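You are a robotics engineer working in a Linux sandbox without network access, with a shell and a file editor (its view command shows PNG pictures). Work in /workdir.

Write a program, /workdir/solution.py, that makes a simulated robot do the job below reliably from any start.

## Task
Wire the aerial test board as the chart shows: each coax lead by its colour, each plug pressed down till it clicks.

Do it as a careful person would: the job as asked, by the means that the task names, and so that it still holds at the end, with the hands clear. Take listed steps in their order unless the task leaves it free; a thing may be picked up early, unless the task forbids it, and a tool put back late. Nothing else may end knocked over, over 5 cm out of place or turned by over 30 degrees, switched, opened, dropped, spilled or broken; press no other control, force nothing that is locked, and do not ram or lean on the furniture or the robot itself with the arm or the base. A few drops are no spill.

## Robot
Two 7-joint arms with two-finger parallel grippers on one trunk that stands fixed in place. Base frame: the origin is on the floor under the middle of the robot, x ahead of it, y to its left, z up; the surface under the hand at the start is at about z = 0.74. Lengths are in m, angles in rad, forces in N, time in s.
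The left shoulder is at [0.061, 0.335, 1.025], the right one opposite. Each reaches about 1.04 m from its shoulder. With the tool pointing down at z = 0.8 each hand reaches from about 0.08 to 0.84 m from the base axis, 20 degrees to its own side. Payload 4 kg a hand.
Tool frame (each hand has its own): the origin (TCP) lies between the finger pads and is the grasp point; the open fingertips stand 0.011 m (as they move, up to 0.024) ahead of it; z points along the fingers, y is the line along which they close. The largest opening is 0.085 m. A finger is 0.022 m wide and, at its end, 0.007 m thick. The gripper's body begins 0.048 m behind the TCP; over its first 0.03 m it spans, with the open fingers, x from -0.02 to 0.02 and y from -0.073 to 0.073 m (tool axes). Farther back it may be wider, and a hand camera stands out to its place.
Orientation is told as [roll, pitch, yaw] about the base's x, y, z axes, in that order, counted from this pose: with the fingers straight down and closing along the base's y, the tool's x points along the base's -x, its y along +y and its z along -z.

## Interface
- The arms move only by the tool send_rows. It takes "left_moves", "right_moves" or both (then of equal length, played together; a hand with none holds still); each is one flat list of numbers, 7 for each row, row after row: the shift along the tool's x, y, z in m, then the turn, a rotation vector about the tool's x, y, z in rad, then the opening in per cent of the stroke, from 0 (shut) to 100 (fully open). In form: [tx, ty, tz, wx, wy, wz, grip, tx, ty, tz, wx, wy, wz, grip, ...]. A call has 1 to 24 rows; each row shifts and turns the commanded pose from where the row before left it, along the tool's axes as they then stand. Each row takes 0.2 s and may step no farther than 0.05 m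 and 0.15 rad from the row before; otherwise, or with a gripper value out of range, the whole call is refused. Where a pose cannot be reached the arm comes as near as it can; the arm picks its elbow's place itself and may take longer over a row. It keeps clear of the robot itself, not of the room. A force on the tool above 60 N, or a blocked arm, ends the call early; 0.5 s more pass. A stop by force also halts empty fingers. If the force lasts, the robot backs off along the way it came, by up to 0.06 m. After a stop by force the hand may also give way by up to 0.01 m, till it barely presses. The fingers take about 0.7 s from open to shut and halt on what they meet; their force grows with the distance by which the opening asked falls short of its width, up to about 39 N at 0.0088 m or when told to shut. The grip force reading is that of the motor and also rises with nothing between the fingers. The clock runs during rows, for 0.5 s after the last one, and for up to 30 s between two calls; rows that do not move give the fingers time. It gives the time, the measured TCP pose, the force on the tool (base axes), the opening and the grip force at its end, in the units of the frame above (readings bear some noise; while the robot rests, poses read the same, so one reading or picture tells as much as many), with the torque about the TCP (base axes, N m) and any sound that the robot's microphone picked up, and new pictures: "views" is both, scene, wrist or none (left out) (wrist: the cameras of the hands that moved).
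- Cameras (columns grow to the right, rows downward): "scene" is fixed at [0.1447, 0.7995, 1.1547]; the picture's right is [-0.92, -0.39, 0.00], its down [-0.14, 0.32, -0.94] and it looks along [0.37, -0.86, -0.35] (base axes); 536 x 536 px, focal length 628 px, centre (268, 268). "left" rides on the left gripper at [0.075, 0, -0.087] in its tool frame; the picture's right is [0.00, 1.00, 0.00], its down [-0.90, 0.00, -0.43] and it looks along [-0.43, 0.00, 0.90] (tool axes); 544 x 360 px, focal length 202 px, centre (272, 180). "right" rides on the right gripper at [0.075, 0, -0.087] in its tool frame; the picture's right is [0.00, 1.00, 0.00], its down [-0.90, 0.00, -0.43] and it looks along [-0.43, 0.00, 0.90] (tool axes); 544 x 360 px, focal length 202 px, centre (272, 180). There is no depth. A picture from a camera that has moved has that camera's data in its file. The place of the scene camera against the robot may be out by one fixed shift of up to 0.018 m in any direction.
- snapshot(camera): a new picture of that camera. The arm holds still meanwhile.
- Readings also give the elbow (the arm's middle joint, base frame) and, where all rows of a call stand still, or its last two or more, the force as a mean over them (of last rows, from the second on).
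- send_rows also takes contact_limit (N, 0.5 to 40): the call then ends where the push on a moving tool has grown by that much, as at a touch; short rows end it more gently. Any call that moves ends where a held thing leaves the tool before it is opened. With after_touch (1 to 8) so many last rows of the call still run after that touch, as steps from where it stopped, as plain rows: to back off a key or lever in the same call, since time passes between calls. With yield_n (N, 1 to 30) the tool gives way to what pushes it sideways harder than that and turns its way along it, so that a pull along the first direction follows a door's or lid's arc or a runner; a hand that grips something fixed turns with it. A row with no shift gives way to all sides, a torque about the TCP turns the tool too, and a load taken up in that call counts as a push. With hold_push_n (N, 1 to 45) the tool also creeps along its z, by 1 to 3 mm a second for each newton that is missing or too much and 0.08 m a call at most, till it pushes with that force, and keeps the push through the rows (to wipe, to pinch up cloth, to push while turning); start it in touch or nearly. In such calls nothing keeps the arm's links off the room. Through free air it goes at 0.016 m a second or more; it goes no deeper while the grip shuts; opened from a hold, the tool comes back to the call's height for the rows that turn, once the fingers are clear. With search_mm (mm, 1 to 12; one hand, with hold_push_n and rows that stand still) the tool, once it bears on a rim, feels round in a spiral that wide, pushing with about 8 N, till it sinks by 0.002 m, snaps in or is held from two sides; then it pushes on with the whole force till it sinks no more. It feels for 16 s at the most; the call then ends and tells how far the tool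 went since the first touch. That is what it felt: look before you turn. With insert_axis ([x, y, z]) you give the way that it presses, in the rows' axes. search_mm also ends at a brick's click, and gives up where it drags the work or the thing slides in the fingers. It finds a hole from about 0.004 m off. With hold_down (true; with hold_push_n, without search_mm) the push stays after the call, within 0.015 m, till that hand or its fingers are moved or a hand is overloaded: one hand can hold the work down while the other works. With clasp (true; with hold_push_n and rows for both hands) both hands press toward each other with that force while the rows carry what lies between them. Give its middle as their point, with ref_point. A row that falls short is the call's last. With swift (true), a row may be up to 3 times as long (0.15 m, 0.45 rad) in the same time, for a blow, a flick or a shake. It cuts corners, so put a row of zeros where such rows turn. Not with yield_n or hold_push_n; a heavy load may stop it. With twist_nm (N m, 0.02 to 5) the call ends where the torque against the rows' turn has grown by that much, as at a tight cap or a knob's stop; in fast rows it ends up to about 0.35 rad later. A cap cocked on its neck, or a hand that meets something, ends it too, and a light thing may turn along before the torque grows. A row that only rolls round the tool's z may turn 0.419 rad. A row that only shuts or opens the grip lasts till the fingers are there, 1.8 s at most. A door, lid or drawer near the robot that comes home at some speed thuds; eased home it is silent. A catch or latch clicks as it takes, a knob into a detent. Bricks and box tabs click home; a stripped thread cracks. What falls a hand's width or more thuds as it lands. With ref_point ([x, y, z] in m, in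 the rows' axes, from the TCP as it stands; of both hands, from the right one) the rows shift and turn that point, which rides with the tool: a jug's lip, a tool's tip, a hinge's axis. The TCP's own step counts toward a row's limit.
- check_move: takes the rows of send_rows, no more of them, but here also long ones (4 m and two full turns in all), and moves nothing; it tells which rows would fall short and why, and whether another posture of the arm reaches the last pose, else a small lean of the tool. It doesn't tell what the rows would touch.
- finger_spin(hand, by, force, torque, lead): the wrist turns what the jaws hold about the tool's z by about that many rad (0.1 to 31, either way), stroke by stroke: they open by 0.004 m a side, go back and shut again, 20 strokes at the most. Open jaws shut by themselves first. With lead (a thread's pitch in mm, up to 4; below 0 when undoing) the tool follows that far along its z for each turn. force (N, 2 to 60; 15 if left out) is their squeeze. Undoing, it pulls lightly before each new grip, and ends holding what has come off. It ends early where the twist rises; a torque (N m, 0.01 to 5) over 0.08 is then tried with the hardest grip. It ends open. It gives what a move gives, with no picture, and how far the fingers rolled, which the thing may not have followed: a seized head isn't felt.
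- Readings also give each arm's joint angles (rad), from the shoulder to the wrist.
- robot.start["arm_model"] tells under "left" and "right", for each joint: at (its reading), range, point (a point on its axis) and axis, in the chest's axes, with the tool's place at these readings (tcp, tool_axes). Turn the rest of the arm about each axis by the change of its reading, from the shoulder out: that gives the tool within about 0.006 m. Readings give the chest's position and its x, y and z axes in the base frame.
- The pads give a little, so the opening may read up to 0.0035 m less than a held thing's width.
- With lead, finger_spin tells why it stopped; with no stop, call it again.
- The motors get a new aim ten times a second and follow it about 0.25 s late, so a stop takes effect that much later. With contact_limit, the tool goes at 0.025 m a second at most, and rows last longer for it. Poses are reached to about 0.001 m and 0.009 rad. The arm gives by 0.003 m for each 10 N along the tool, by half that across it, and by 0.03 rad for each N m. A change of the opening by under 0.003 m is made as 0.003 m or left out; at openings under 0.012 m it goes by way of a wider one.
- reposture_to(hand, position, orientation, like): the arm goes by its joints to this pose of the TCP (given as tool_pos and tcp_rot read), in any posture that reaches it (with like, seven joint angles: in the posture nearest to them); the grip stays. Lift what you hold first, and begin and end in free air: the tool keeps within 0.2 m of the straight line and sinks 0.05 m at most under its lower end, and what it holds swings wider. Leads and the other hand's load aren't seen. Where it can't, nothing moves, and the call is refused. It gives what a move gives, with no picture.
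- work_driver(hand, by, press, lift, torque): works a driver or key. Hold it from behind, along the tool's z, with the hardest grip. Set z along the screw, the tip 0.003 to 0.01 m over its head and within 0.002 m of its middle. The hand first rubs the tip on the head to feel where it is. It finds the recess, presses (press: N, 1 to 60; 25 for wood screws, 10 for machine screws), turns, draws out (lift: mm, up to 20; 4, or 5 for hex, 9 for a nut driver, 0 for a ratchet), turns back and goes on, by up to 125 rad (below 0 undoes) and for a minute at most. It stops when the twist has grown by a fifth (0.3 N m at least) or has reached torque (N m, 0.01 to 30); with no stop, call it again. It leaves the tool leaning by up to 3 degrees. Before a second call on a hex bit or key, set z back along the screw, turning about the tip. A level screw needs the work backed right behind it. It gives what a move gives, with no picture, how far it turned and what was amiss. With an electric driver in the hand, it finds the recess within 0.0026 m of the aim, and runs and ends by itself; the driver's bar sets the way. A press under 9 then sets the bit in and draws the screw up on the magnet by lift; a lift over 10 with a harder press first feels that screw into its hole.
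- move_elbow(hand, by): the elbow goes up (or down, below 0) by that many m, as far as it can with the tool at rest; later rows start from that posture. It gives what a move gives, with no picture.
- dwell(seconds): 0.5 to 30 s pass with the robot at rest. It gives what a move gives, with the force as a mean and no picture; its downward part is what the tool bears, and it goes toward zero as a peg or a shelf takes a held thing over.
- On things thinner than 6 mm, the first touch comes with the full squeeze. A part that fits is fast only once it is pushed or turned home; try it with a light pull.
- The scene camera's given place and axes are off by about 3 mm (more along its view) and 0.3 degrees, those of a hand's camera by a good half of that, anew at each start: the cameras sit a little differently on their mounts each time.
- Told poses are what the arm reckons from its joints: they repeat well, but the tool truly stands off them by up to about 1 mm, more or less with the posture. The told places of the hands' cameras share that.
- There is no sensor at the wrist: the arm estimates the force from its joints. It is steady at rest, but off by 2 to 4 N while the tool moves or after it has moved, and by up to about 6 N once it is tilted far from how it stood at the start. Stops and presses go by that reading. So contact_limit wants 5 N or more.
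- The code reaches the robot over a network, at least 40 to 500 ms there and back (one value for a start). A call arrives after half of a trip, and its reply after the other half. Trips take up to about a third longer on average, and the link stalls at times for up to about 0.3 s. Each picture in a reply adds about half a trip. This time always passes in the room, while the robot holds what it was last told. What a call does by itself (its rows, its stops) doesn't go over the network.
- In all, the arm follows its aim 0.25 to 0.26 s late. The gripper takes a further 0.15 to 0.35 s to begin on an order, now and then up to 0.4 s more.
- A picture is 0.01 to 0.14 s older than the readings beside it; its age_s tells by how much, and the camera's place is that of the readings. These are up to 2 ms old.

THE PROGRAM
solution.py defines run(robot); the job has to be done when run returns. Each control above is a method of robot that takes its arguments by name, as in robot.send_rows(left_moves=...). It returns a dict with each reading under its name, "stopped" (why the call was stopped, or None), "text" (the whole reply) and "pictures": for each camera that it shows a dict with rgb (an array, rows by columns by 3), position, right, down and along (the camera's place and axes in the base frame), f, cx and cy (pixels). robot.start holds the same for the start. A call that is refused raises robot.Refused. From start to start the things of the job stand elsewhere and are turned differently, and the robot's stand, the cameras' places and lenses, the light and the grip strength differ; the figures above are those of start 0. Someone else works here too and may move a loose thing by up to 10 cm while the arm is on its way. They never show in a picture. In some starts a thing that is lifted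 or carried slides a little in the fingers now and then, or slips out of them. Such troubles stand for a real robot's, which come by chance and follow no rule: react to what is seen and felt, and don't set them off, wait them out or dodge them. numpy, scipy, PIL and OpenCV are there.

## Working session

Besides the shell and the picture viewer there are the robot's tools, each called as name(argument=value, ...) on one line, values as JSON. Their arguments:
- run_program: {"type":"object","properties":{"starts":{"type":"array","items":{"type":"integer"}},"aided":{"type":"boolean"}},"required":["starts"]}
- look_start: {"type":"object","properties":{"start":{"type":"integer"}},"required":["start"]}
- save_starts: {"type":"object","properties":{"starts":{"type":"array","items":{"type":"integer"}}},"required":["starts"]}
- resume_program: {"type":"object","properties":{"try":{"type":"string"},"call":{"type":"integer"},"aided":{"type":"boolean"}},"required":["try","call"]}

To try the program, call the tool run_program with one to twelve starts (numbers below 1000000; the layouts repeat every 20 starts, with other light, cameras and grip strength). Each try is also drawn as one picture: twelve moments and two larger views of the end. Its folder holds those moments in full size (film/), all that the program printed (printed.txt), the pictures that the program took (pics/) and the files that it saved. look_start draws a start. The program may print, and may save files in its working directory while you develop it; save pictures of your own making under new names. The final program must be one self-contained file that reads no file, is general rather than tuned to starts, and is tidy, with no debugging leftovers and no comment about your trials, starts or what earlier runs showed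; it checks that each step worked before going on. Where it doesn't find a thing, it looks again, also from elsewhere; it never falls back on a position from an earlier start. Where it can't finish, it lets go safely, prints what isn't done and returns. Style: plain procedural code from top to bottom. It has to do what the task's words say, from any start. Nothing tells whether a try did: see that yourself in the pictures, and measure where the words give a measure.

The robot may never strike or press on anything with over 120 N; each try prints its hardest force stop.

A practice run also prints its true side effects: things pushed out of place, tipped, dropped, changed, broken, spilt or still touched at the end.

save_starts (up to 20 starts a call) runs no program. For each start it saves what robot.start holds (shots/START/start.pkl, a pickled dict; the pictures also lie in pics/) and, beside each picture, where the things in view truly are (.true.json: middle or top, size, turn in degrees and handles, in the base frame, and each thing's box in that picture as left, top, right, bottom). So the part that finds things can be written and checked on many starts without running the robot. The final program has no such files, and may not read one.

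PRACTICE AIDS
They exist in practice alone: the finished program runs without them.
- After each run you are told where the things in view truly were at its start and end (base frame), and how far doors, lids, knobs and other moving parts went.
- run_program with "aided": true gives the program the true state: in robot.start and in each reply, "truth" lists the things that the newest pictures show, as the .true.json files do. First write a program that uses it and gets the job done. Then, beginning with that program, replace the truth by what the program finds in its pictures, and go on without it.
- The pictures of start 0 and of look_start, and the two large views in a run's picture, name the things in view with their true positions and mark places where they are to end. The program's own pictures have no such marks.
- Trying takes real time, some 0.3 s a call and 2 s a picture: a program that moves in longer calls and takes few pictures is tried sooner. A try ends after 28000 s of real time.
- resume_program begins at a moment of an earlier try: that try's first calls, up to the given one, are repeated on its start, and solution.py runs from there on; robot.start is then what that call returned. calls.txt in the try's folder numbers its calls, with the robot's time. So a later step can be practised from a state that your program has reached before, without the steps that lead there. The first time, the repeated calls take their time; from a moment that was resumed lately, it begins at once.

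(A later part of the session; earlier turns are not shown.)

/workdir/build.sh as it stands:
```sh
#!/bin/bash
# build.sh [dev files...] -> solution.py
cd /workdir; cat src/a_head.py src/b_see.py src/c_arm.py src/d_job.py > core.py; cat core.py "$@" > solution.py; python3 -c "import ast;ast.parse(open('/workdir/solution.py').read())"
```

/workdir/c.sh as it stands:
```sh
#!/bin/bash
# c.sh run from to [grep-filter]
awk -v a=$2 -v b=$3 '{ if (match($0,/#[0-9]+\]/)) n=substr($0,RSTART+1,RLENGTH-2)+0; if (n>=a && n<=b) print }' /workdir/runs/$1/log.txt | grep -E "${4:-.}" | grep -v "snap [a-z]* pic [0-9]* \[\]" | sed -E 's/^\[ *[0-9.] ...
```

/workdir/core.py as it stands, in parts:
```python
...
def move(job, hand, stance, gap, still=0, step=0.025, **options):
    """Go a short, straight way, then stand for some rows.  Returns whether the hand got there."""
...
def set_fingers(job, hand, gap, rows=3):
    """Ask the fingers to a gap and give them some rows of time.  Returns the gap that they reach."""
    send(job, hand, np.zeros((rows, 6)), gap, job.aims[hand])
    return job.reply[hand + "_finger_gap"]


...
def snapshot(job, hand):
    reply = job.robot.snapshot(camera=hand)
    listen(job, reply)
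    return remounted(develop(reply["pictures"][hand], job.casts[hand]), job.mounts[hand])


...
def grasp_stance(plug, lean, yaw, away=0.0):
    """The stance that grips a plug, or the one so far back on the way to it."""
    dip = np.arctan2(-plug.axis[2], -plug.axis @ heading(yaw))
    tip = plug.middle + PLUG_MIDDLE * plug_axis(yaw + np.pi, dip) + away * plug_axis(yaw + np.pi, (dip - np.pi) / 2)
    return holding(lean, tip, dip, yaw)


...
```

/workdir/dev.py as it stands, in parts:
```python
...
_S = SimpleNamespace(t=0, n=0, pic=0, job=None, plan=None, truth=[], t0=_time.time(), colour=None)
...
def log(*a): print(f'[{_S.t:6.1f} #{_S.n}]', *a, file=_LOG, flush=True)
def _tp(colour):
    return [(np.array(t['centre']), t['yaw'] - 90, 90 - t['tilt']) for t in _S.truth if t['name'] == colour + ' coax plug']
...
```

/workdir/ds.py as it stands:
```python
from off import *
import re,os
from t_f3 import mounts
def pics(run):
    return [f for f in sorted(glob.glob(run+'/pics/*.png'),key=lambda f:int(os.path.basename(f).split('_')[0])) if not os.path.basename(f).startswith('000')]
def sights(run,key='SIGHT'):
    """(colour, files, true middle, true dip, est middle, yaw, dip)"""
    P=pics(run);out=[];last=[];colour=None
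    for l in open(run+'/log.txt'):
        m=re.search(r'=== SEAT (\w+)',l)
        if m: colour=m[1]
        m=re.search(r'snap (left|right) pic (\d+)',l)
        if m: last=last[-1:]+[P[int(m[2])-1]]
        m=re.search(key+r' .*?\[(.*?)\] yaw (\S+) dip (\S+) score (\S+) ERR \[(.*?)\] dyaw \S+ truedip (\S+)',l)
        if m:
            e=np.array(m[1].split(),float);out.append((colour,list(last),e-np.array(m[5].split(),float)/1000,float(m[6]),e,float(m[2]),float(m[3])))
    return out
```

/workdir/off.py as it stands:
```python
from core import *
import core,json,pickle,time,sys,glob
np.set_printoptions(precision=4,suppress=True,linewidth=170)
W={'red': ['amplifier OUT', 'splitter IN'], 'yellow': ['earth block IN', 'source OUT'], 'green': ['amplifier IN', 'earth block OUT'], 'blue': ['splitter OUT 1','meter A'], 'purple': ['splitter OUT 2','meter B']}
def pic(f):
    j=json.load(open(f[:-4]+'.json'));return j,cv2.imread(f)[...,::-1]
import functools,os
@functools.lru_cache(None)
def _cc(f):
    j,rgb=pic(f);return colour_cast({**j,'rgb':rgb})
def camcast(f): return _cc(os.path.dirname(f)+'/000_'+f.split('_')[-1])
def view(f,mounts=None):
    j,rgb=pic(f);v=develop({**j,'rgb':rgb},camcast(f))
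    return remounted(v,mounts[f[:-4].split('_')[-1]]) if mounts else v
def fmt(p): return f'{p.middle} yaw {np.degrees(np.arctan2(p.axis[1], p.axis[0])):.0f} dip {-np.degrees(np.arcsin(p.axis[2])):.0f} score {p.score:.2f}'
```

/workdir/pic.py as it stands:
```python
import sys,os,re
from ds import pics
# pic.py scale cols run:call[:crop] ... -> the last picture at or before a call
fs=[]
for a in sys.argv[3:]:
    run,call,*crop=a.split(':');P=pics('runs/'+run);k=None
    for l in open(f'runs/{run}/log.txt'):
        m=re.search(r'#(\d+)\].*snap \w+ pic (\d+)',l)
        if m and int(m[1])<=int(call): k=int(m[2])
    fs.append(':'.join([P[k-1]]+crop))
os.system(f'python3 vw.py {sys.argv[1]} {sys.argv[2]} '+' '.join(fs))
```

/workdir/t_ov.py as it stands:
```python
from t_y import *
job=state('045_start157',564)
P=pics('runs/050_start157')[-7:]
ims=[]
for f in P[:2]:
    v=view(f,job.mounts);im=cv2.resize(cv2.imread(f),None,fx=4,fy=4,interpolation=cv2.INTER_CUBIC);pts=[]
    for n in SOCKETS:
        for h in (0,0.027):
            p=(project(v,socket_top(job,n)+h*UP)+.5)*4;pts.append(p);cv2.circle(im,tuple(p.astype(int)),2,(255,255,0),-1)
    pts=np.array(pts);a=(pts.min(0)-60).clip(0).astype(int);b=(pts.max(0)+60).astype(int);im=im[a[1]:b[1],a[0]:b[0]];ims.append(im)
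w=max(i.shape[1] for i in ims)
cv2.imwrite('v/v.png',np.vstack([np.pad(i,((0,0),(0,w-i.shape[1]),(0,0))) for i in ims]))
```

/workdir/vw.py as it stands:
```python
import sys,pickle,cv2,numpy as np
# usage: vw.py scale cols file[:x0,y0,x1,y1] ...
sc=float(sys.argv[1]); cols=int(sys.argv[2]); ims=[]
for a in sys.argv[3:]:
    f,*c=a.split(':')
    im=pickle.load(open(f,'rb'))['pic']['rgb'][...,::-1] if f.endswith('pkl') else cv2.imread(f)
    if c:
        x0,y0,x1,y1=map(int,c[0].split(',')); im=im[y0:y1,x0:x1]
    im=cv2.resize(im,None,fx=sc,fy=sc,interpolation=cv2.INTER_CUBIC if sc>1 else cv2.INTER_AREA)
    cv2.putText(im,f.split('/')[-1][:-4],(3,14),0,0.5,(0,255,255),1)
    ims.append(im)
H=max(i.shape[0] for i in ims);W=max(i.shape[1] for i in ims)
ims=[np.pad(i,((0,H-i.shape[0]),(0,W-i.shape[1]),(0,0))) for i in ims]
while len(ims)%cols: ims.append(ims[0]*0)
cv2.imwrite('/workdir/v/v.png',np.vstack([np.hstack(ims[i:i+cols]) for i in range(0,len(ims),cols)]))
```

View /workdir/v/v.png

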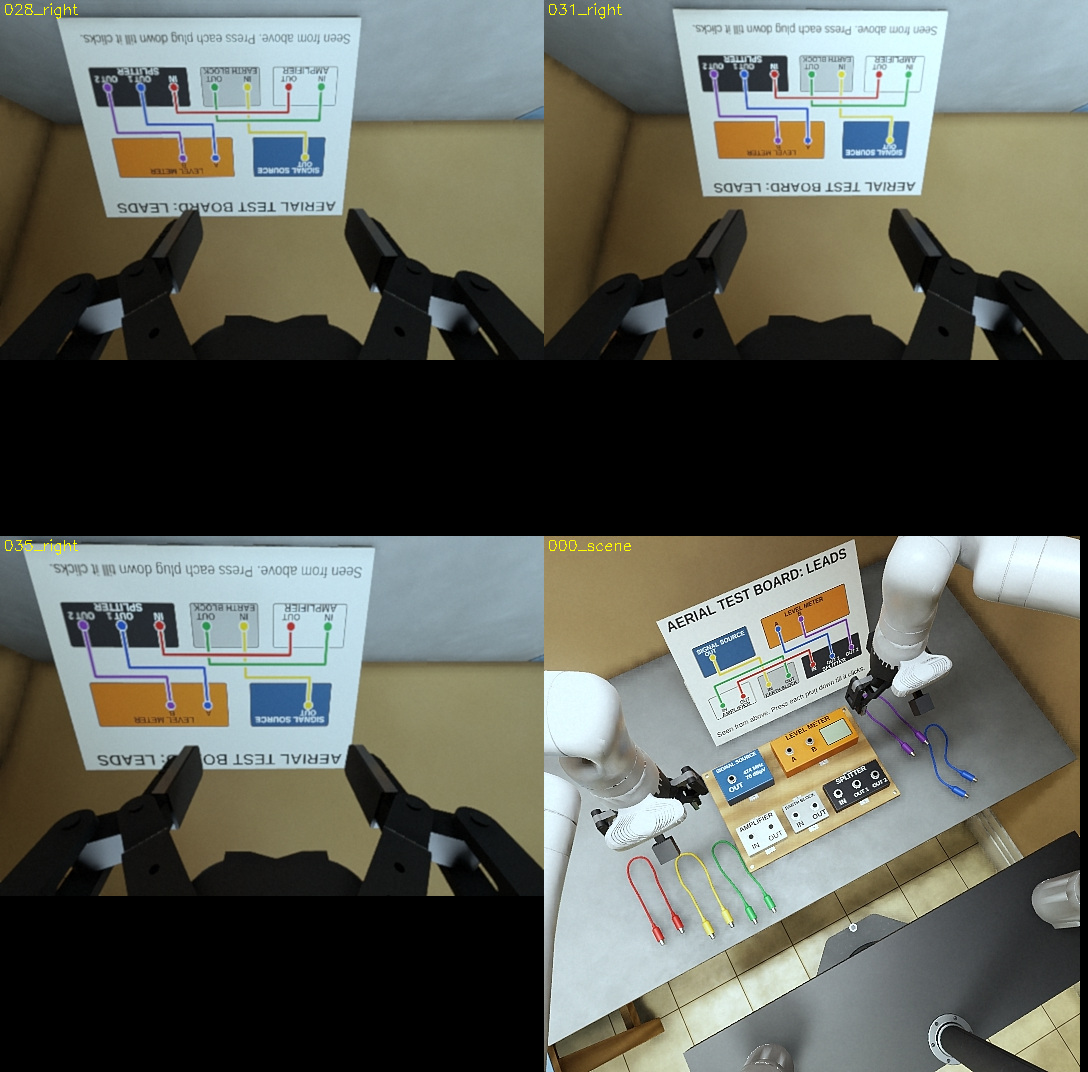

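```bash
cd /workdir; sed -i "s|^def camcast(f): .*|def camcast(f):\n    g=os.path.dirname(f)+'/000_'+f.split('_')[-1]\n    if not os.path.exists(g): g=(glob.glob('runs/*_start'+f.split('_start')[1].split('/')[0]+'/pics/000_'+f.split('_')[-1]))[0]\n    return _cc(g)|" off.py; python t_ov.py
```

```text
(no output)
```

View /workdir/v/v.png

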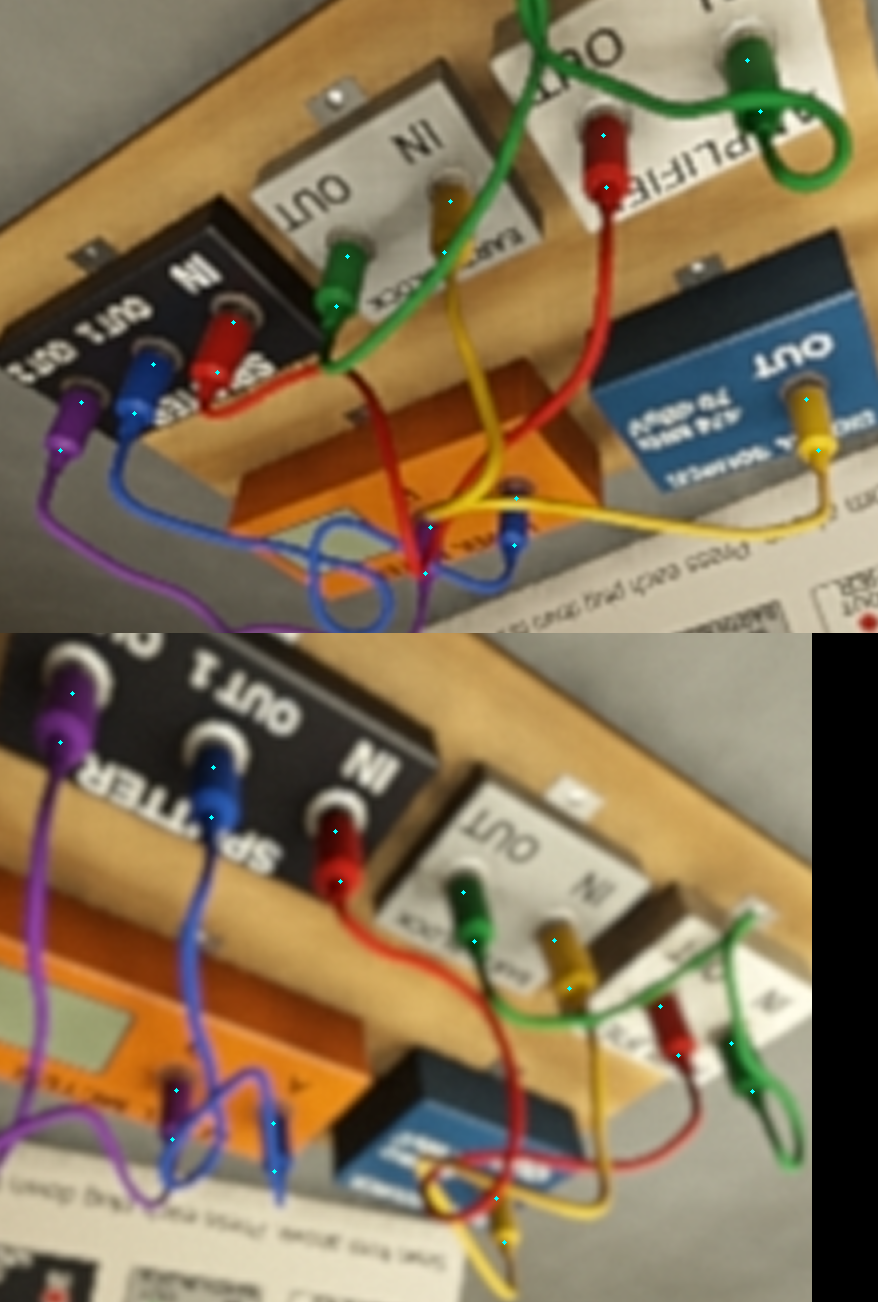

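```bash
cd /workdir; sed -n 431,456p runs/045_start157/log.txt | cut -c1-150; python pp.py -b 045 | cut -c1-170 | uniq -f1 -c | head -90
```

```text
[ 749.6 #338] FOUND green [0.4737 0.1838 0.7503] yaw 114 dip 12 score 0.89 ERR [-0.3 -0.2 -1.7] dyaw 13 truedip 18
[ 749.6 #338] PLAN left earth block OUT tilt 0 cost 3.1 lean 38 gyaw -66 yaw -0 gap 0.032 land None plug [0.4737 0.1838 0.7503] sense 1 bend 90 top [ 
[ 754.4 #339]    repo l [0.4817, 0.1505, 1.0086] [ 10.  -2. -30.] F [-0.7, 2.2, -2.5] gap 0.0853 G 0.0   Q [-0.22  0.78 -1.44  1.53 -2.2  -1.6  -0.71]
[ 757.4 #340]    repo l [0.4725, 0.1858, 0.9313] [  0.  25. -66.] F [0.2, 0.9, 0.2] gap 0.0853 G 0.1   Q [-0.05  1.04 -1.31  1.37 -2.17 -1.9  -0.06]
[ 759.1 #341]    send l [0.5094, 0.2016, 0.851] [  0.  25. -66.] F [-0.3, 0.2, -0.1] gap 0.0853 G 0.1   Q [-0.03  1.1  -1.09  1.35 -2.14 -1.71  0.04]
[ 759.1 #342]    snap left pic 55 []
[ 761.6 #343]    send l [0.4364, 0.1701, 0.8518] [  0.  25. -66.] F [-1.5, 0.5, 0.6] gap 0.0853 G 0.0   Q [ 0.01  1.05 -1.13  1.55 -2.21 -1.64 -0.17]
[ 761.6 #344]    snap left pic 56 []
[ 761.6 #344] SIGHT [0.4731 0.1839 0.7507] yaw 113 dip 14 score 0.89 ERR [-0.9 -0.1 -1.3] dyaw 12 truedip 18
[ 764.1 #345]    send l [0.4718, 0.1866, 0.8414] [  0.  24. -67.] F [-1.1, 1.3, -1.0] gap 0.0317 G 0.0   Q [-0.04  1.08 -1.12  1.5  -2.16 -1.63 -0.06]
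[ 765.7 #346]    send l [0.4746, 0.1806, 0.7911] [  0.  24. -67.] F [-0.8, 2.7, -1.2] gap 0.0317 G 0.1   Q [-0.01  1.16 -1.08  1.5  -2.1  -1.57 -0.1 ]
[ 767.4 #347]    send l [0.4753, 0.1787, 0.7713] [  0.  24. -67.] F [-1.1, 0.0, 1.1] gap 0.0317 G 0.0   Q [ 0.    1.19 -1.05  1.5  -2.08 -1.54 -0.11]
[ 770.0 #348]    send l [0.4754, 0.1785, 0.7721] [  0.  24. -67.] F [-1.2, 0.1, 1.3] gap 0.0148 G 30.7   Q [ 0.    1.19 -1.05  1.5  -2.08 -1.54 -0.11]
[ 772.1 #349]    send l [0.4757, 0.1787, 0.8116] [  0.  24. -67.] F [0.6, 1.2, -1.2] gap 0.0148 G 30.7   Q [-0.01  1.12 -1.08  1.49 -2.13 -1.59 -0.08]
[ 774.2 #350]    repo l [0.4288, 0.1486, 0.9002] [ -0.  -0. -60.] F [-0.8, 1.3, -2.1] gap 0.0148 G 30.8   Q [-0.34  0.94 -1.46  1.82 -2.17 -1.33 -0.32
[ 776.4 #351]    repo l [0.3756, 0.1376, 0.8999] [ -0.   0. -47.] F [0.5, 1.5, -2.5] gap 0.0148 G 30.8   Q [-0.31  0.9  -1.5   1.95 -2.2  -1.29 -0.7 ]
[ 778.6 #352]    repo l [0.3405, 0.0972, 0.9] [  0.  -0. -33.] F [0.2, 0.7, -1.2] gap 0.0148 G 31.0   Q [-0.18  0.89 -1.51  1.97 -2.2  -1.28 -1.09]
[ 780.9 #353]    repo l [0.3428, 0.016, 0.9001] [  0.  -0. -13.] F [-0.7, 1.6, -0.9] gap 0.0148 G 30.8   Q [ 0.07  0.93 -1.42  1.79 -2.18 -1.32 -1.49]
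[ 784.2 #354]    repo l [0.3527, -0.0423, 0.8807] [ -0. -30.  -6.] F [0.1, 4.9, -1.1] gap 0.0148 G 30.6   Q [ 0.4   0.98 -1.36  1.99 -1.63 -1.48 -2.24
[ 786.4 #355]    repo l [0.361, -0.0865, 0.8666] [  0. -52.   0.] F [-0.7, 5.7, -1.4] gap 0.0148 G 30.7   Q [ 0.84  1.   -0.95  1.93 -1.47 -1.62 -2.61
[ 787.8 #356]    repo l [0.4004, -0.0862, 0.8405] [  0. -52.   0.] F [-1.5, 4.5, -0.2] gap 0.0148 G 30.9   Q [ 0.78  1.04 -0.89  1.91 -1.38 -1.55 -2.5
[ 789.1 #357]    repo l [0.4004, -0.0861, 0.8286] [  0. -52.   0.] F [-0.9, 4.5, -0.2] gap 0.0148 G 30.7   Q [ 0.8   1.05 -0.85  1.91 -1.37 -1.53 -2.6
[ 789.1 #358]    snap left pic 57 []
[ 789.1 #358] shift green [ 0.4196 -0.0861  0.8176] [0.002  0.4271]
[ 789.1 #358] SLIDE 2.0
[ 789.1 #358] INHAND off [-3.7  0.1  4. ] dip 73 want 90
      1 ## 045_start140
      1 #52 pur [r0.15 b+6 t-10 d22] R metB c3.2 45/56>-60- !plug was not gripped cleanly
      1 #75 pur R metB c3.2 45/58>-60- !plug was not gripped cleanly
      1 #95 pur AGAIN R splOUT2 c4.5 45/-90>-45 land-60 nat-30 pop#109 OK-1
      1 #134 pur [r0.13 b-6 t-27 d44] R metB c4.9 38/93>105+ !plug was not gripped cleanly
      1 #155 pur R metB c3.8 45/76>270+ !plug was not gripped cleanly
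      1 #176 pur AGAIN L None c4.3 45/-15>0 pop#191
      1 #204 pur NONE L None c5.4 31/66>0
      1 #228 pur NONE R None c11.3 8/19>-0 ROOM !something was in the fingers' wa
      1 #290 blu [r0.13 b+8 t-49 d17] R metA c3.3 45/41>-60- REF OK-1
      1 #477 gre L ampIN c12.4 31/32>15 land78 nat+27 ROOM !something was in the fingers' wa
      1 #572 pur NONE R None c1.0 8/49>-0
      1 #631 pur [r0.18 b-7 t-16 d-0] R metB c2.7 31/128>105+ F OK-0 !done: all leads are wired as the
      1 ## 045_start145
      1 ## 045_start147
      1 #120 blu [r0.17 b+11 t-37 d18] R metA c3.0 45/41>-60- REF OK-1
      1 #155 yel NONE L None c1.2 8/-8>-0
      1 #212 yel - - AGAIN L srcOUT c4.0 45/-15>45 land132 nat+18 pop#233 OK-0
      1 #388 gre [r0.12 b-3 t+36 d39] L earOUT c8.8 38/-60>-0+ F OK-1 !done: all leads are wired as the
      1 ## 045_start150
      1 #195 yel [r0.14 b+0 t+6 d38] L earIN c10.9 45/-66>-0+ REF F OK-2
      1 #344 gre [r0.12 b-4 t+57 d22] L earOUT c3.2 38/-39>-0+ OK-2 REF !done: all leads are wired as the
      1 ## 045_start152
      2 #293 gre NONE NONE !no hand can take a plug
      1 #302 gre NONE !no hand can take a plug
      2 #306 gre NONE NONE !no hand can take a plug
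      1 #314 gre NONE !no hand can take a plug
      2 #318 gre NONE NONE !no hand can take a plug
      1 #326 gre NONE !no hand can take a plug
      2 #330 gre NONE NONE !no hand can take a plug
      1 #338 gre NONE !no hand can take a plug
      2 #342 gre NONE NONE !no hand can take a plug
      1 #350 gre NONE !no hand can take a plug
      2 #354 gre NONE NONE !no hand can take a plug
      1 #362 gre NONE !no hand can take a plug
      2 #366 gre NONE NONE !no hand can take a plug
      1 #374 gre NONE !no hand can take a plug
      2 #378 gre NONE NONE !no hand can take a plug
      1 #386 gre NONE !no hand can take a plug
      2 #390 gre NONE NONE !no hand can take a plug
      1 #398 gre NONE !no hand can take a plug
      2 #402 gre NONE NONE !no hand can take a plug
      1 #410 gre NONE !no hand can take a plug
      2 #414 gre NONE NONE !no hand can take a plug
      1 #422 gre NONE !no hand can take a plug
      2 #426 gre NONE NONE !no hand can take a plug
      1 #434 gre NONE !no hand can take a plug
      2 #438 gre NONE NONE !no hand can take a plug
      1 #446 gre NONE !no hand can take a plug
      2 #450 gre NONE NONE !no hand can take a plug
      1 #458 gre NONE !no hand can take a plug
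      2 #462 gre NONE NONE !no hand can take a plug
      1 #470 gre NONE !no hand can take a plug
      2 #474 gre NONE NONE !no hand can take a plug
      1 #482 gre NONE !no hand can take a plug
      2 #486 gre NONE NONE !no hand can take a plug
      1 #494 gre NONE !no hand can take a plug
      1 #498 gre NONE NONE !no hand can take a plug
      1 #502 gre L ampIN c6.8 38/-166>-345 land84 nat+21 s5.0 R UNCL
      1 #546 gre REPRESS amplifier IN !plug in amplifier IN did not cli
      1 #593 gre [r0.17 b-15 t-29 d-11] L earOUT c5.9 31/-161>0+ OK-1 !done: all leads are wired as the
      1 ## 045_start153
      1 #168 yel L srcOUT c1.5 45/-8>15 land72 nat+33 left the tool#183 !left arm was stopped: stopped (l
      1 #257 red L ampOUT c21.2 45/-24>-135 land96 nat+39 ROOM !something was in the fingers' wa
      1 #390 gre [r0.15 b-1 t-16 d25] L earOUT c9.0 38/-112>-0+ !plug was not gripped cleanly
      1 #415 gre L earOUT c3.9 31/-55>15+ !plug does not sit rightly in the
      1 #451 gre AGAIN L None c3.5 45/-90>0 pop#464
      1 #512 gre [r0.14 b-29 t-168 d-0] L earOUT c8.9 45/120>360+ REF OK-1 !done: all leads are wired as the
      1 ## 045_start154
      1 #188 yel [r0.15 b-28 t+26 d-0] NONE AGAIN L srcOUT c3.8 45/45>15 land54 nat+36 pop#201 OK-0
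      1 #217 yel [r0.12 b-10 t+66 d13] L earIN c4.3 31/-60>30+ left the tool#238 !left arm was stopped: stopped (l
      1 #242 yel NONE AGAIN R None c4.0 38/30>0 pop#257
      1 #308 yel [r0.09 b-12 t+34 d17] NONE AGAIN L srcOUT c8.3 45/60>15 land114 nat+51 pop#323 OK-1
      1 #406 red [r0.16 b-16 t+34 d22] L splIN c11.3 38/-44>0+ ROOM !something was in the fingers' wa
      1 #432 red L splIN c11.2 45/-44>-0+ ROOM !something was in the fingers' wa
      1 #455 red AGAIN L ampOUT c12.1 38/15>15 land84 nat+36 left the tool#467 !plug slipped out of the fingers
      1 #556 gre NONE NONE !no hand can take a plug
      1 #565 gre L ampIN c15.5 45/17>-135 land126 nat+9 ROOM !something was in the fingers' wa
      1 #582 gre [r0.05 b-33 t+52 d-0] NONE !no hand can take a plug
      1 #587 gre [r0.05 b-32 t+51 d-6] NONE NONE !no hand can take a plug
      1 #593 gre [r0.07 b-31 t+69 d-0] L ampIN c16.6 31/15>-135 land126 nat+9 ROOM !something was in the fingers' wa
      1 #612 gre [r0.05 b-33 t+56 d-0] L None c8.3 20/13>-0 ROOM !something was in the fingers' wa
      1 #662 gre [r0.13 b+18 t-38 d16] R earOUT c3.4 38/-98>-0+ OK-2 !done: all leads are wired as the
      1 ## 045_start155
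      1 #337 gre [r0.08 b+25 t-50 d9] NONE AGAIN L ampIN c9.9 38/-90>-135 land114 nat-24 pop#352 OK-6
      1 #372 gre [r0.15 b+17 t-38 d11] L earOUT c4.3 45/-104>0+ F OK-6 !done: all leads are wired as the
      1 ## 045_start156
      1 #52 pur [r0.16 b+8 t-35 d36] R metB c11.9 45/37>-60- left the tool#71 !plug slipped out of the fingers
      1 #220 yel [r0.10 b-15 t+58 d43] L earIN c7.8 45/-20>30+ left the tool#238 !left arm was stopped: stopped (l
      1 #353 gre L ampIN c12.2 38/3>-135 land126 nat+9 left the tool#376 !left arm was stopped: stopped (l
```

```bash
cd /workdir; for r in "140 60 75" "140 83 95" "140 142 155" "140 163 176" "153 400 415" "157 497 510" "157 522 532"; do set -- $r; echo "== $r"; W=130 ./c.sh 045_start$1 $2 $3 | grep -B3 -A0 "SIGHT\|gap 0.0[01]\|gap 0.0 " | grep -v "snap\|repo\|0.085\|--" | head -7| cut -c1-130; done
```

```text
== 140 60 75
#67 SIGHT [ 0.4252 -0.3774 0.7529] yaw -123 dip 21 score 0.90 ERR [ 0.2 -0.4 -0.1] dyaw 45 truedip 22
#68 r [0.4214, -0.3831, 0.8436] [ 0. 24. 57.] F [-0.3, -0.7, -0.7] gap 0.032 
#69 r [0.4269, -0.3754, 0.7945] [ 0. 24. 57.] F [0.0, -0.9, 1.1] gap 0.032 
#70 r [0.4289, -0.3718, 0.775] [ 0. 24. 57.] F [-0.4, 0.8, -0.3] gap 0.032 
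#71 r [0.4287, -0.3722, 0.7752] [ 0. 24. 57.] F [-0.6, 0.9, -0.3] gap 0.004 
== 140 83 95
#84 r [0.3878, -0.3683, 0.8517] [ 0. 29. 58.] F [-0.6, 1.7, -0.2] gap 0.0848 
#86 r [0.456, -0.4119, 0.8519] [ 0. 29. 58.] F [0.3, 0.5, -0.5] gap 0.0848 
#87 SIGHT [ 0.4223 -0.3884 0.7522] yaw -122 dip 19 score 0.90 ERR [-0.7 -0.4 0.2] dyaw 49 truedip 18
#88 r [0.4201, -0.3919, 0.843] [ 0. 26. 58.] F [-1.1, -1.0, -0.9] gap 0.032 
#89 r [0.4238, -0.3849, 0.7939] [ 0. 26. 58.] F [-1.4, 0.0, -0.2] gap 0.0324 
#90 r [0.4259, -0.3824, 0.7739] [ 0. 26. 58.] F [-1.3, 0.7, -0.4] gap 0.032 
#91 r [0.4256, -0.3823, 0.7738] [ 0. 26. 58.] F [-1.1, 0.9, -0.4] gap 0.0 
== 140 142 155
#144 r [0.482, -0.3873, 0.8595] [ 0. -7. 93.] F [1.3, -1.3, -1.1] gap 0.0848 
#146 r [0.5636, -0.3831, 0.8595] [ 0. -7. 93.] F [0.6, -1.0, -2.0] gap 0.0848 
#147 SIGHT [ 0.5211 -0.3482 0.7602] yaw -85 dip 45 score 0.89 ERR [ 0.1 -0.2 0.2] dyaw 87 truedip 47
#148 r [0.5235, -0.3805, 0.8461] [ 0. -7. 95.] F [1.4, -1.5, -0.7] gap 0.032 
#149 r [0.5219, -0.3612, 0.7998] [ 0. -7. 95.] F [-0.3, -0.7, 0.5] gap 0.032 
#150 r [0.5212, -0.3538, 0.7808] [ 0. -7. 95.] F [0.4, 0.2, 0.3] gap 0.032 
#151 r [0.5211, -0.3535, 0.7818] [ 0. -7. 95.] F [0.1, 0.3, 0.0] gap 0.0 
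== 140 163 176
#165 r [0.4446, -0.3692, 0.8523] [ 0. 28. 76.] F [-0.5, 0.2, 0.3] gap 0.0848 
#167 r [0.5222, -0.3894, 0.8523] [ 0. 28. 76.] F [-0.9, 1.2, -0.5] gap 0.0848 
#168 SIGHT [ 0.4838 -0.3756 0.7511] yaw -104 dip 16 score 0.90 ERR [-0.2 -0.6 -0.9] dyaw 8 truedip 18
#169 r [0.4837, -0.3765, 0.8417] [ 0. 29. 76.] F [-1.5, 1.5, 0.5] gap 0.0324 
#170 r [0.4847, -0.3704, 0.7919] [ 0. 29. 76.] F [-1.3, 0.8, 0.4] gap 0.0324 
#171 r [0.4858, -0.3672, 0.7723] [ 0. 29. 76.] F [-1.7, 1.1, 0.1] gap 0.0324 
#172 r [0.4861, -0.3669, 0.7732] [ 0. 29. 76.] F [-1.7, 1.7, 3.0] gap 0.0 
== 153 400 415
#404 l [0.4791, 0.2634, 0.8537] [ 0 13. -112.] F [-0.4, 1.4, 2.0] gap 0.0848 
#406 l [0.4054, 0.2935, 0.8543] [ 0. 13. -112.] F [-1.2, 0.9, -1.3] gap 0.0848 
#407 SIGHT [0.4383 0.2651 0.7524] yaw 70 dip 19 score 0.88 ERR [ 0.3 0.1 -0.6] dyaw -129 truedip 23
#408 l [0.4406, 0.2721, 0.843] [ 0. 19. -110.] F [-0.8, 0.9, -0.3] gap 0.0227 
#409 l [0.4376, 0.2643, 0.7938] [ 0. 19. -110.] F [-2.8, 1.0, 0.7] gap 0.0227 
#410 l [0.4365, 0.2613, 0.7735] [ 0. 19. -110.] F [-0.1, 2.8, 0.8] gap 0.0227 
#411 l [0.4369, 0.2613, 0.774] [ 0. 19. -110.] F [-0.7, 2.0, -0.1] gap 0.0011 
== 157 497 510
#502 SIGHT [0.4624 0.1477 0.756 ] yaw 1 dip 30 score 0.88 ERR [ 0.4 -0.3 0. ] dyaw 163 truedip 33
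#503 l [0.4835, 0.1475, 0.845] [ 0 1. -179.] F [-0.5, 2.6, -1.5] gap 0.023 
#504 l [0.4704, 0.1478, 0.7961] [ 0 1. -179.] F [0.6, 1.7, -1.2] gap 0.023 
#505 l [0.465, 0.1482, 0.7771] [ 0 1. -179.] F [-0.9, 3.2, -0.6] gap 0.023 
#506 l [0.4654, 0.1482, 0.7781] [ 0 1. -179.] F [-1.6, 1.9, 1.5] gap 0.0 
== 157 522 532
#524 SIGHT [0.4609 0.1424 0.7537] yaw 6 dip 23 score 0.88 ERR [-0.1 -0.6 -0.3] dyaw 159 truedip 27
#525 r [0.4749, 0.1439, 0.8437] [ 0 8. -174.] F [-1.0, -0.3, -0.5] gap 0.023 
#526 r [0.4654, 0.1427, 0.7947] [ 0 8. -174.] F [-0.3, -0.6, -0.1] gap 0.023 
#527 r [0.4612, 0.1421, 0.7745] [ 0 8. -174.] F [-0.5, -1.2, 1.4] gap 0.023 
#528 r [0.4615, 0.1421, 0.7752] [ 0. 8. -174.] F [-0.4, -0.7, 1.7] gap 0.0 
```

```bash
cd /workdir; cat x1.py; cat > x9.py <<'E'

RESUME='/workdir/runs/045_start140/state_52.pkl'
def _see(job, hand, tag):
    job.robot.snapshot(camera=hand); log(tag, _tp(_S.colour))
def pick_up(job, plan):
    hand, grasp = plan.hand, grasp_stance(plan.plug, plan.lean, plan.side)
    _see(job, hand, 'TRUE start')
    for away in (0.07, 0.045, 0.03, 0.02, 0.01, 0):
        move(job, hand, grasp_stance(plan.plug, plan.lean, plan.side, away), plan.gap, still=2)
        _see(job, hand, f'TRUE {away}')
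    for gap in (0.022, 0.017, 0):
        set_fingers(job, hand, gap, 6); _see(job, hand, f'TRUE gap {gap}')
    raise SystemExit
E
./build.sh dev.py x9.py
```

```text
WATCH = 1
_S.bad = 0
MAXBAD = 16
def _count(*a):
    _S.bad += 1
    if _S.bad > MAXBAD: log('GIVE UP'); raise SystemExit
_wrapf('seat_again', before=_count)
_p2 = print
def print(*a, **k):
    _p2(*a, **k)
    if not k: _count()
```

resume_program(try="045_start140", call=52, aided=true)

```text
start 140: the program ran to its end; ended at 163 s after 41 calls; force stops 0; side effects: rig purple lead is still touched; picture: runs/051_start140/film.png
truly, at the start (base frame, m): yellow coax lead middle [0.466, 0.192, 0.743]; yellow coax plug middle [0.365, 0.203, 0.747], turned -84.0 degrees; yellow coax plug middle [0.369, 0.16, 0.747], turned -84.0 degrees; green coax lead middle [0.573, 0.23, 0.743]; green coax plug middle [0.477, 0.194, 0.747], turned -57.0 degrees; green coax plug middle [0.502, 0.158, 0.747], turned -57.0 degrees; red coax lead middle [0.609, 0.338, 0.743]; red coax plug middle [0.527, 0.399, 0.747], turned -114.0 degrees; red coax plug middle [0.509, 0.359, 0.747], turned -114.0 degrees; blue coax lead middle [0.526, -0.473, 0.743]; blue coax plug middle [0.427, -0.446, 0.747], turned -93.0 degrees; blue coax plug middle [0.425, -0.49, 0.747], turned -93.0 degrees; purple coax lead middle [0.454, -0.271, 0.75]; purple coax plug middle [0.354, -0.245, 0.747], turned -65.0 degrees; purple coax plug middle [0.372, -0.285, 0.747], turned -65.0 degrees; wiring chart middle [0.78, -0.071, 0.873], turned -91.0 degrees
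truly, at the end (base frame, m): yellow coax lead middle [0.466, 0.192, 0.743]; yellow coax plug middle [0.365, 0.203, 0.747], turned -84.0 degrees; yellow coax plug middle [0.369, 0.16, 0.747], turned -84.0 degrees; green coax lead middle [0.573, 0.23, 0.743]; green coax plug middle [0.477, 0.194, 0.747], turned -57.0 degrees; green coax plug middle [0.502, 0.158, 0.747], turned -57.0 degrees; red coax lead middle [0.609, 0.338, 0.743]; red coax plug middle [0.527, 0.399, 0.747], turned -114.0 degrees; red coax plug middle [0.509, 0.359, 0.747], turned -114.0 degrees; blue coax lead middle [0.526, -0.473, 0.743]; blue coax plug middle [0.427, -0.446, 0.747], turned -93.0 degrees; blue coax plug middle [0.425, -0.49, 0.747], turned -93.0 degrees; purple coax lead middle [0.431, -0.309, 0.852]; purple coax plug middle [0.47, -0.235, 0.794], turned -133.0 degrees; purple coax plug middle [0.461, -0.335, 0.762], turned -129.0 degrees; wiring chart middle [0.78, -0.071, 0.873], turned -91.0 degrees
```

```bash
cd /workdir; R=$(ls -d runs/*_start140 | tail -1); echo $R; grep "TRUE\|SIGHT\|PLAN\|gap 0.0[0-2]" $R/log.txt | cut -c1-150; python vw.py 1 2 $(ls $R/pics/*.png | tail -10 | sed -n '1p;3p;5p;7p;9p;10p')
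```

```text
runs/051_start140
[ 112.8 #59] PLAN right meter B tilt 0 cost 3.2 lean 45 gyaw 56 yaw -60 gap 0.032 land None plug [ 0.4255 -0.377   0.7527] sense -1 bend -90 top [ 0.6
[ 140.1 #70] SIGHT [ 0.4251 -0.3774  0.7532] yaw -123 dip 22 score 0.91 ERR [ 0.1 -0.4  0.2] dyaw 45 truedip 22
[ 140.1 #71] TRUE start [(array([ 0.47 , -0.235,  0.794]), -223.0, 90), (array([ 0.425, -0.377,  0.753]), -168.0, 22)]
[ 142.4 #73] TRUE 0.07 [(array([ 0.47 , -0.235,  0.794]), -223.0, 90), (array([ 0.442, -0.368,  0.755]), -175.0, 28)]
[ 143.9 #75] TRUE 0.045 [(array([ 0.47 , -0.235,  0.794]), -223.0, 90), (array([ 0.439, -0.367,  0.752]), -147.0, 18)]
[ 145.2 #77] TRUE 0.03 [(array([ 0.47 , -0.235,  0.794]), -223.0, 90), (array([ 0.393, -0.399,  0.751]), -129.0, 18)]
[ 146.6 #79] TRUE 0.02 [(array([ 0.47 , -0.235,  0.794]), -223.0, 90), (array([ 0.394, -0.397,  0.749]), -120.0, 6)]
[ 147.9 #81] TRUE 0.01 [(array([ 0.47 , -0.235,  0.794]), -223.0, 90), (array([ 0.393, -0.396,  0.748]), -113.0, 0)]
[ 149.2 #83] TRUE 0 [(array([ 0.47 , -0.235,  0.794]), -223.0, 90), (array([ 0.39 , -0.394,  0.749]), -107.0, -7)]
[ 151.5 #84]    send r [0.4281, -0.3724, 0.7756] [ 0. 23. 57.] F [-1.3, 0.4, 0.2] gap 0.022 G 0.1   Q [ 0.74  0.96  0.96  1.91  2.63 -0.87  1.43]
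[ 151.5 #85] TRUE gap 0.022 [(array([ 0.47 , -0.235,  0.794]), -223.0, 90), (array([ 0.383, -0.393,  0.748]), -112.0, 0)]
[ 153.7 #86]    send r [0.4281, -0.3724, 0.7756] [ 0. 23. 57.] F [-1.4, 0.4, 0.2] gap 0.0172 G 0.2   Q [ 0.74  0.96  0.96  1.91  2.63 -0.87  1.43]
[ 153.7 #87] TRUE gap 0.017 [(array([ 0.47 , -0.235,  0.794]), -223.0, 90), (array([ 0.382, -0.393,  0.748]), -111.0, 0)]
[ 156.0 #89] TRUE gap 0 [(array([ 0.47 , -0.235,  0.794]), -223.0, 90), (array([ 0.376, -0.388,  0.748]), -111.0, 0)]
```

View /workdir/v/v.png

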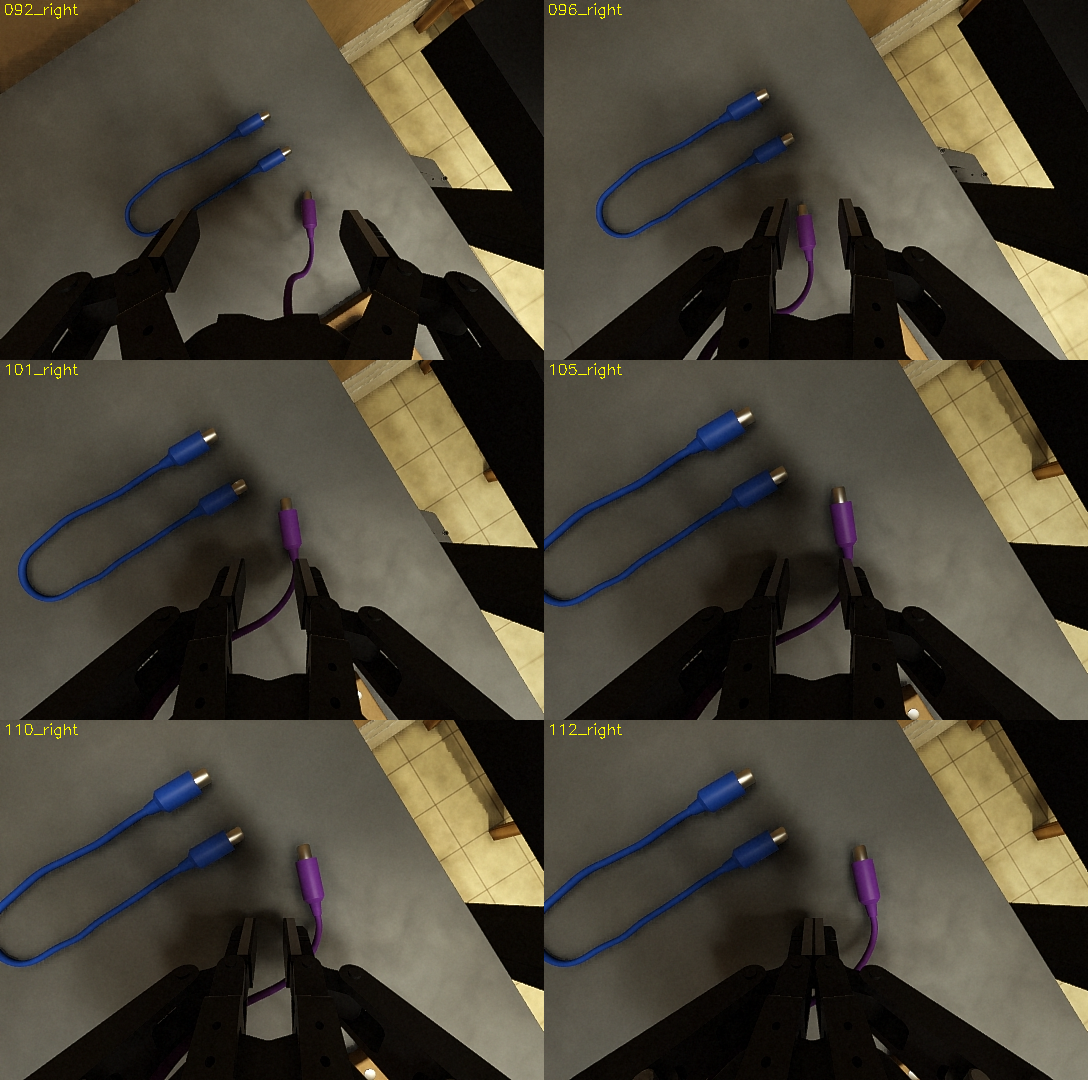

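```bash
cd /workdir; cat t_why.py; W=200 ./c.sh 045_start152 293 298 | cut -c1-200; W=200 ./c.sh 045_start152 502 510 "PLAN\|FOUND"; python pic.py 1 2 045_start152:295 045_start152:297 2>&1 | tail -1; grep -n "BOARD\|match_chart" runs/045_start152/log.txt | cut -c1-140
```

```text
from t_y import *
import core
def load(run,n):
    job=state(run,n);T=open(f'runs/{run}/log.txt').read()
    blk=[b for b in re.split(r'(?=\[ *[\d.]+ #\d+\] === SEAT)',T) if re.match(rf'\[ *[\d.]+ #{n}\] === SEAT',b)][0]
    c=re.search(r'SEAT (\w+)',blk)[1];calls=re.findall(r'#(\d+)\] +snap',blk.split('PLAN')[0])[-2:]
    V=[view(f,job.mounts) for h,f in views_of(run,calls)]
    return job,c,find_plugs(job,V,c),{o:table_clutter(job,V[1],o) for o in HUES}
def feasible(job,plan):
    for tilt in (0,-.4):
        plan.tilt=tilt
        if plan_postures(job,plan) is not None: return 'ok' if not tilt else 'tilt'
    return 'NO'
if __name__=='__main__':
    job,c,plugs,CL=load(sys.argv[1],sys.argv[2]);print(c,job.board,[fmt(p) for p in plugs])
    goals=socket_goals(job,c,CL,lambda:0);P=all_plans(job,c,plugs,goals,CL,lambda:0);seen=set()
    for p in P:
        k=(p.hand[0],p.socket,round(np.degrees(p.goal[4])),round(np.degrees(p.bend)),p.sense)
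        if k in seen: continue
        f=feasible(job,p)
        if f!='NO': seen.add(k)
        elif (k,0) in seen: continue
        seen.add((k,0))
        b=carried(np.vstack([HAND_BALLS,finger_balls(.03)]),*pose_of(p.goal))
        print(k,'lean %.0f cost %.1f seat %.1f pressed %.0fmm'%(np.degrees(p.lean),p.cost,stance_cost(job,p.hand,p.goal,.03),-1000*cord_clearance(job,b)),'land',p.landing is not None and round(np.degrees(bearing(p.landing-socket_top(job,p.socket)))),f)
        if len(seen)>int(sys.argv[3]): break
#293 l [0.4326, -0.1446, 0.914] [ 0. -52. -0.] F [2.1, 1.1, -1.7] gap 0.0851 
#293 === SEAT green real 431
#294 repo l [0.3426, 0.1891, 0.8602] [ 35. 5. -22.] F [1.3, -0.1, -1.2] gap 0.0851 
#295 repo l [0.608, 0.2316, 0.9127] [0 0. -0.] F [1.5, -0.5, -0.3] gap 0.0851 
#297 repo l [0.6082, 0.0912, 1.0134] [ 0. 0 0.] F [1.0, -0.3, -2.1] gap 0.0851 
#298 FOUND green [0.4946 0.1213 0.7475] yaw -164 dip -0 score 0.81 ERR [ 0.6 1.3 -0.5] dyaw 1 truedip 0
#298 PLAN NONE
#298 PLAN NONE
#298 PRINT green lead: no hand can take a plug
#298 === SEAT green real 445
25:[  49.3 #22] BOARD [ 0.5199 -0.085   0.0001] {'left': array([ 0.0013, -0.0014,  0.004 ,  0.0032,  0.0018, -0.0025]), 'right': array([ 0.0
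28:[  53.8 #24] match_chart (array([ 0.8233, -0.1716, -0.0199]), np.float64(0.9195553472487439)) [{'name': 'wiring chart', 'centre': [0.921,
```

View /workdir/runs/045_start152/film/00_0s.png

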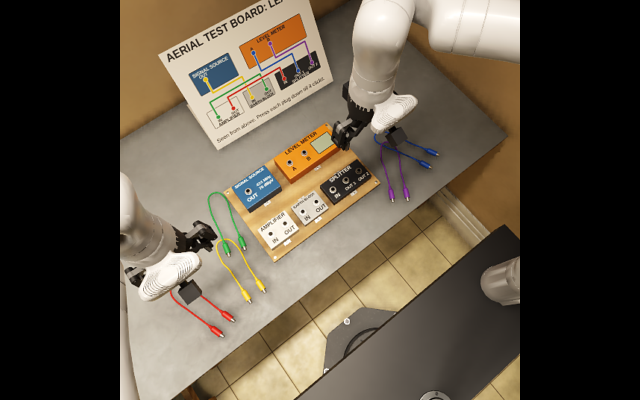

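```bash
cd /workdir; grep "FOUND green" runs/045_start152/log.txt | cut -c1-130 | sed -n '1,4p;52,58p'; python pp.py 045_start152 | head -10 | cut -c1-120; cat pic.py; python pic.py 2 2 045_start152:296 045_start152:298
```

```text
[ 569.7 #298] FOUND green [0.4946 0.1213 0.7475] yaw -164 dip -0 score 0.81 ERR [ 0.6  1.3 -0.5] dyaw 1 truedip 0
[ 579.9 #302] FOUND green [0.4945 0.121  0.7475] yaw -164 dip -0 score 0.83 ERR [ 0.5  1.  -0.5] dyaw 1 truedip 0
[ 588.9 #306] FOUND green [0.4942 0.1212 0.7475] yaw -165 dip -0 score 0.81 ERR [ 0.2  1.2 -0.5] dyaw 0 truedip 0
[ 594.6 #310] FOUND green [0.4945 0.1211 0.7475] yaw -165 dip -0 score 0.82 ERR [ 0.5  1.1 -0.5] dyaw 0 truedip 0
[ 981.2 #502] FOUND green [0.4943 0.121  0.7475] yaw -165 dip -0 score 0.82 ERR [ 0.3  1.  -0.5] dyaw 0 truedip 0
[ 990.3 #506] FOUND green [0.494  0.1212 0.7475] yaw -164 dip -0 score 0.81 ERR [-0.   1.2 -0.5] dyaw 1 truedip 0
[ 990.3 #506] FOUND green [0.4803 0.18   0.7475] yaw 14 dip -0 score 0.74 ERR [ 6.3  2.  -0.5] dyaw -173 truedip 0
[1117.1 #565] FOUND green [0.45   0.2472 0.7475] yaw 74 dip -0 score 0.89 ERR [ 1.   0.2 -0.5] dyaw 1 truedip 0
[1117.1 #565] FOUND green [0.5224 0.1247 0.7494] yaw 85 dip 8 score 0.85 ERR [ 0.4  0.7 -0.6] dyaw -11 truedip 10
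[1192.1 #599] FOUND green [0.6654 0.1591 0.7499] yaw 19 dip -11 score 0.83 ERR [-0.6  0.1 -1.1] dyaw -37 truedip -17
## 045_start152
#24 pur R splOUT2 c3.5 38/-30>-45 land-102 nat-33 OK-2
#55 pur [r0.14 b+8 t-47 d25] R metB c9.6 45/31>-60- OK-2
#88 blu R splOUT1 c6.1 38/56>-45 land-108 nat-27 OK-2
#123 blu [r0.15 b+14 t-33 d30] R metA c3.4 45/39>-60- OK-1
#156 yel L srcOUT c2.2 38/-2>30 land96 nat+24 OK-1
#189 yel [r0.13 b-25 t+36 d21] L earIN c8.4 31/-48>0+ OK-1
#225 red L ampOUT c5.1 31/19>15 land84 nat+21 OK-1
#258 red [r0.18 b-6 t+39 d10] L splIN c10.9 38/-57>-0+ F OK-3
#293 gre NONE NONE !no hand can take a plug
import sys,os,re
from ds import pics
# pic.py scale cols run:call[:crop] ... -> the last picture at or before a call
fs=[]
for a in sys.argv[3:]:
    run,call,*crop=a.split(':');P=pics('runs/'+run);k=None
    for l in open(f'runs/{run}/log.txt'):
        m=re.search(r'#(\d+)\].*snap \w+ pic (\d+)',l)
        if m and int(m[1])<=int(call): k=int(m[2])
    fs.append(':'.join([P[k-1]]+crop))
os.system(f'python3 vw.py {sys.argv[1]} {sys.argv[2]} '+' '.join(fs))
```

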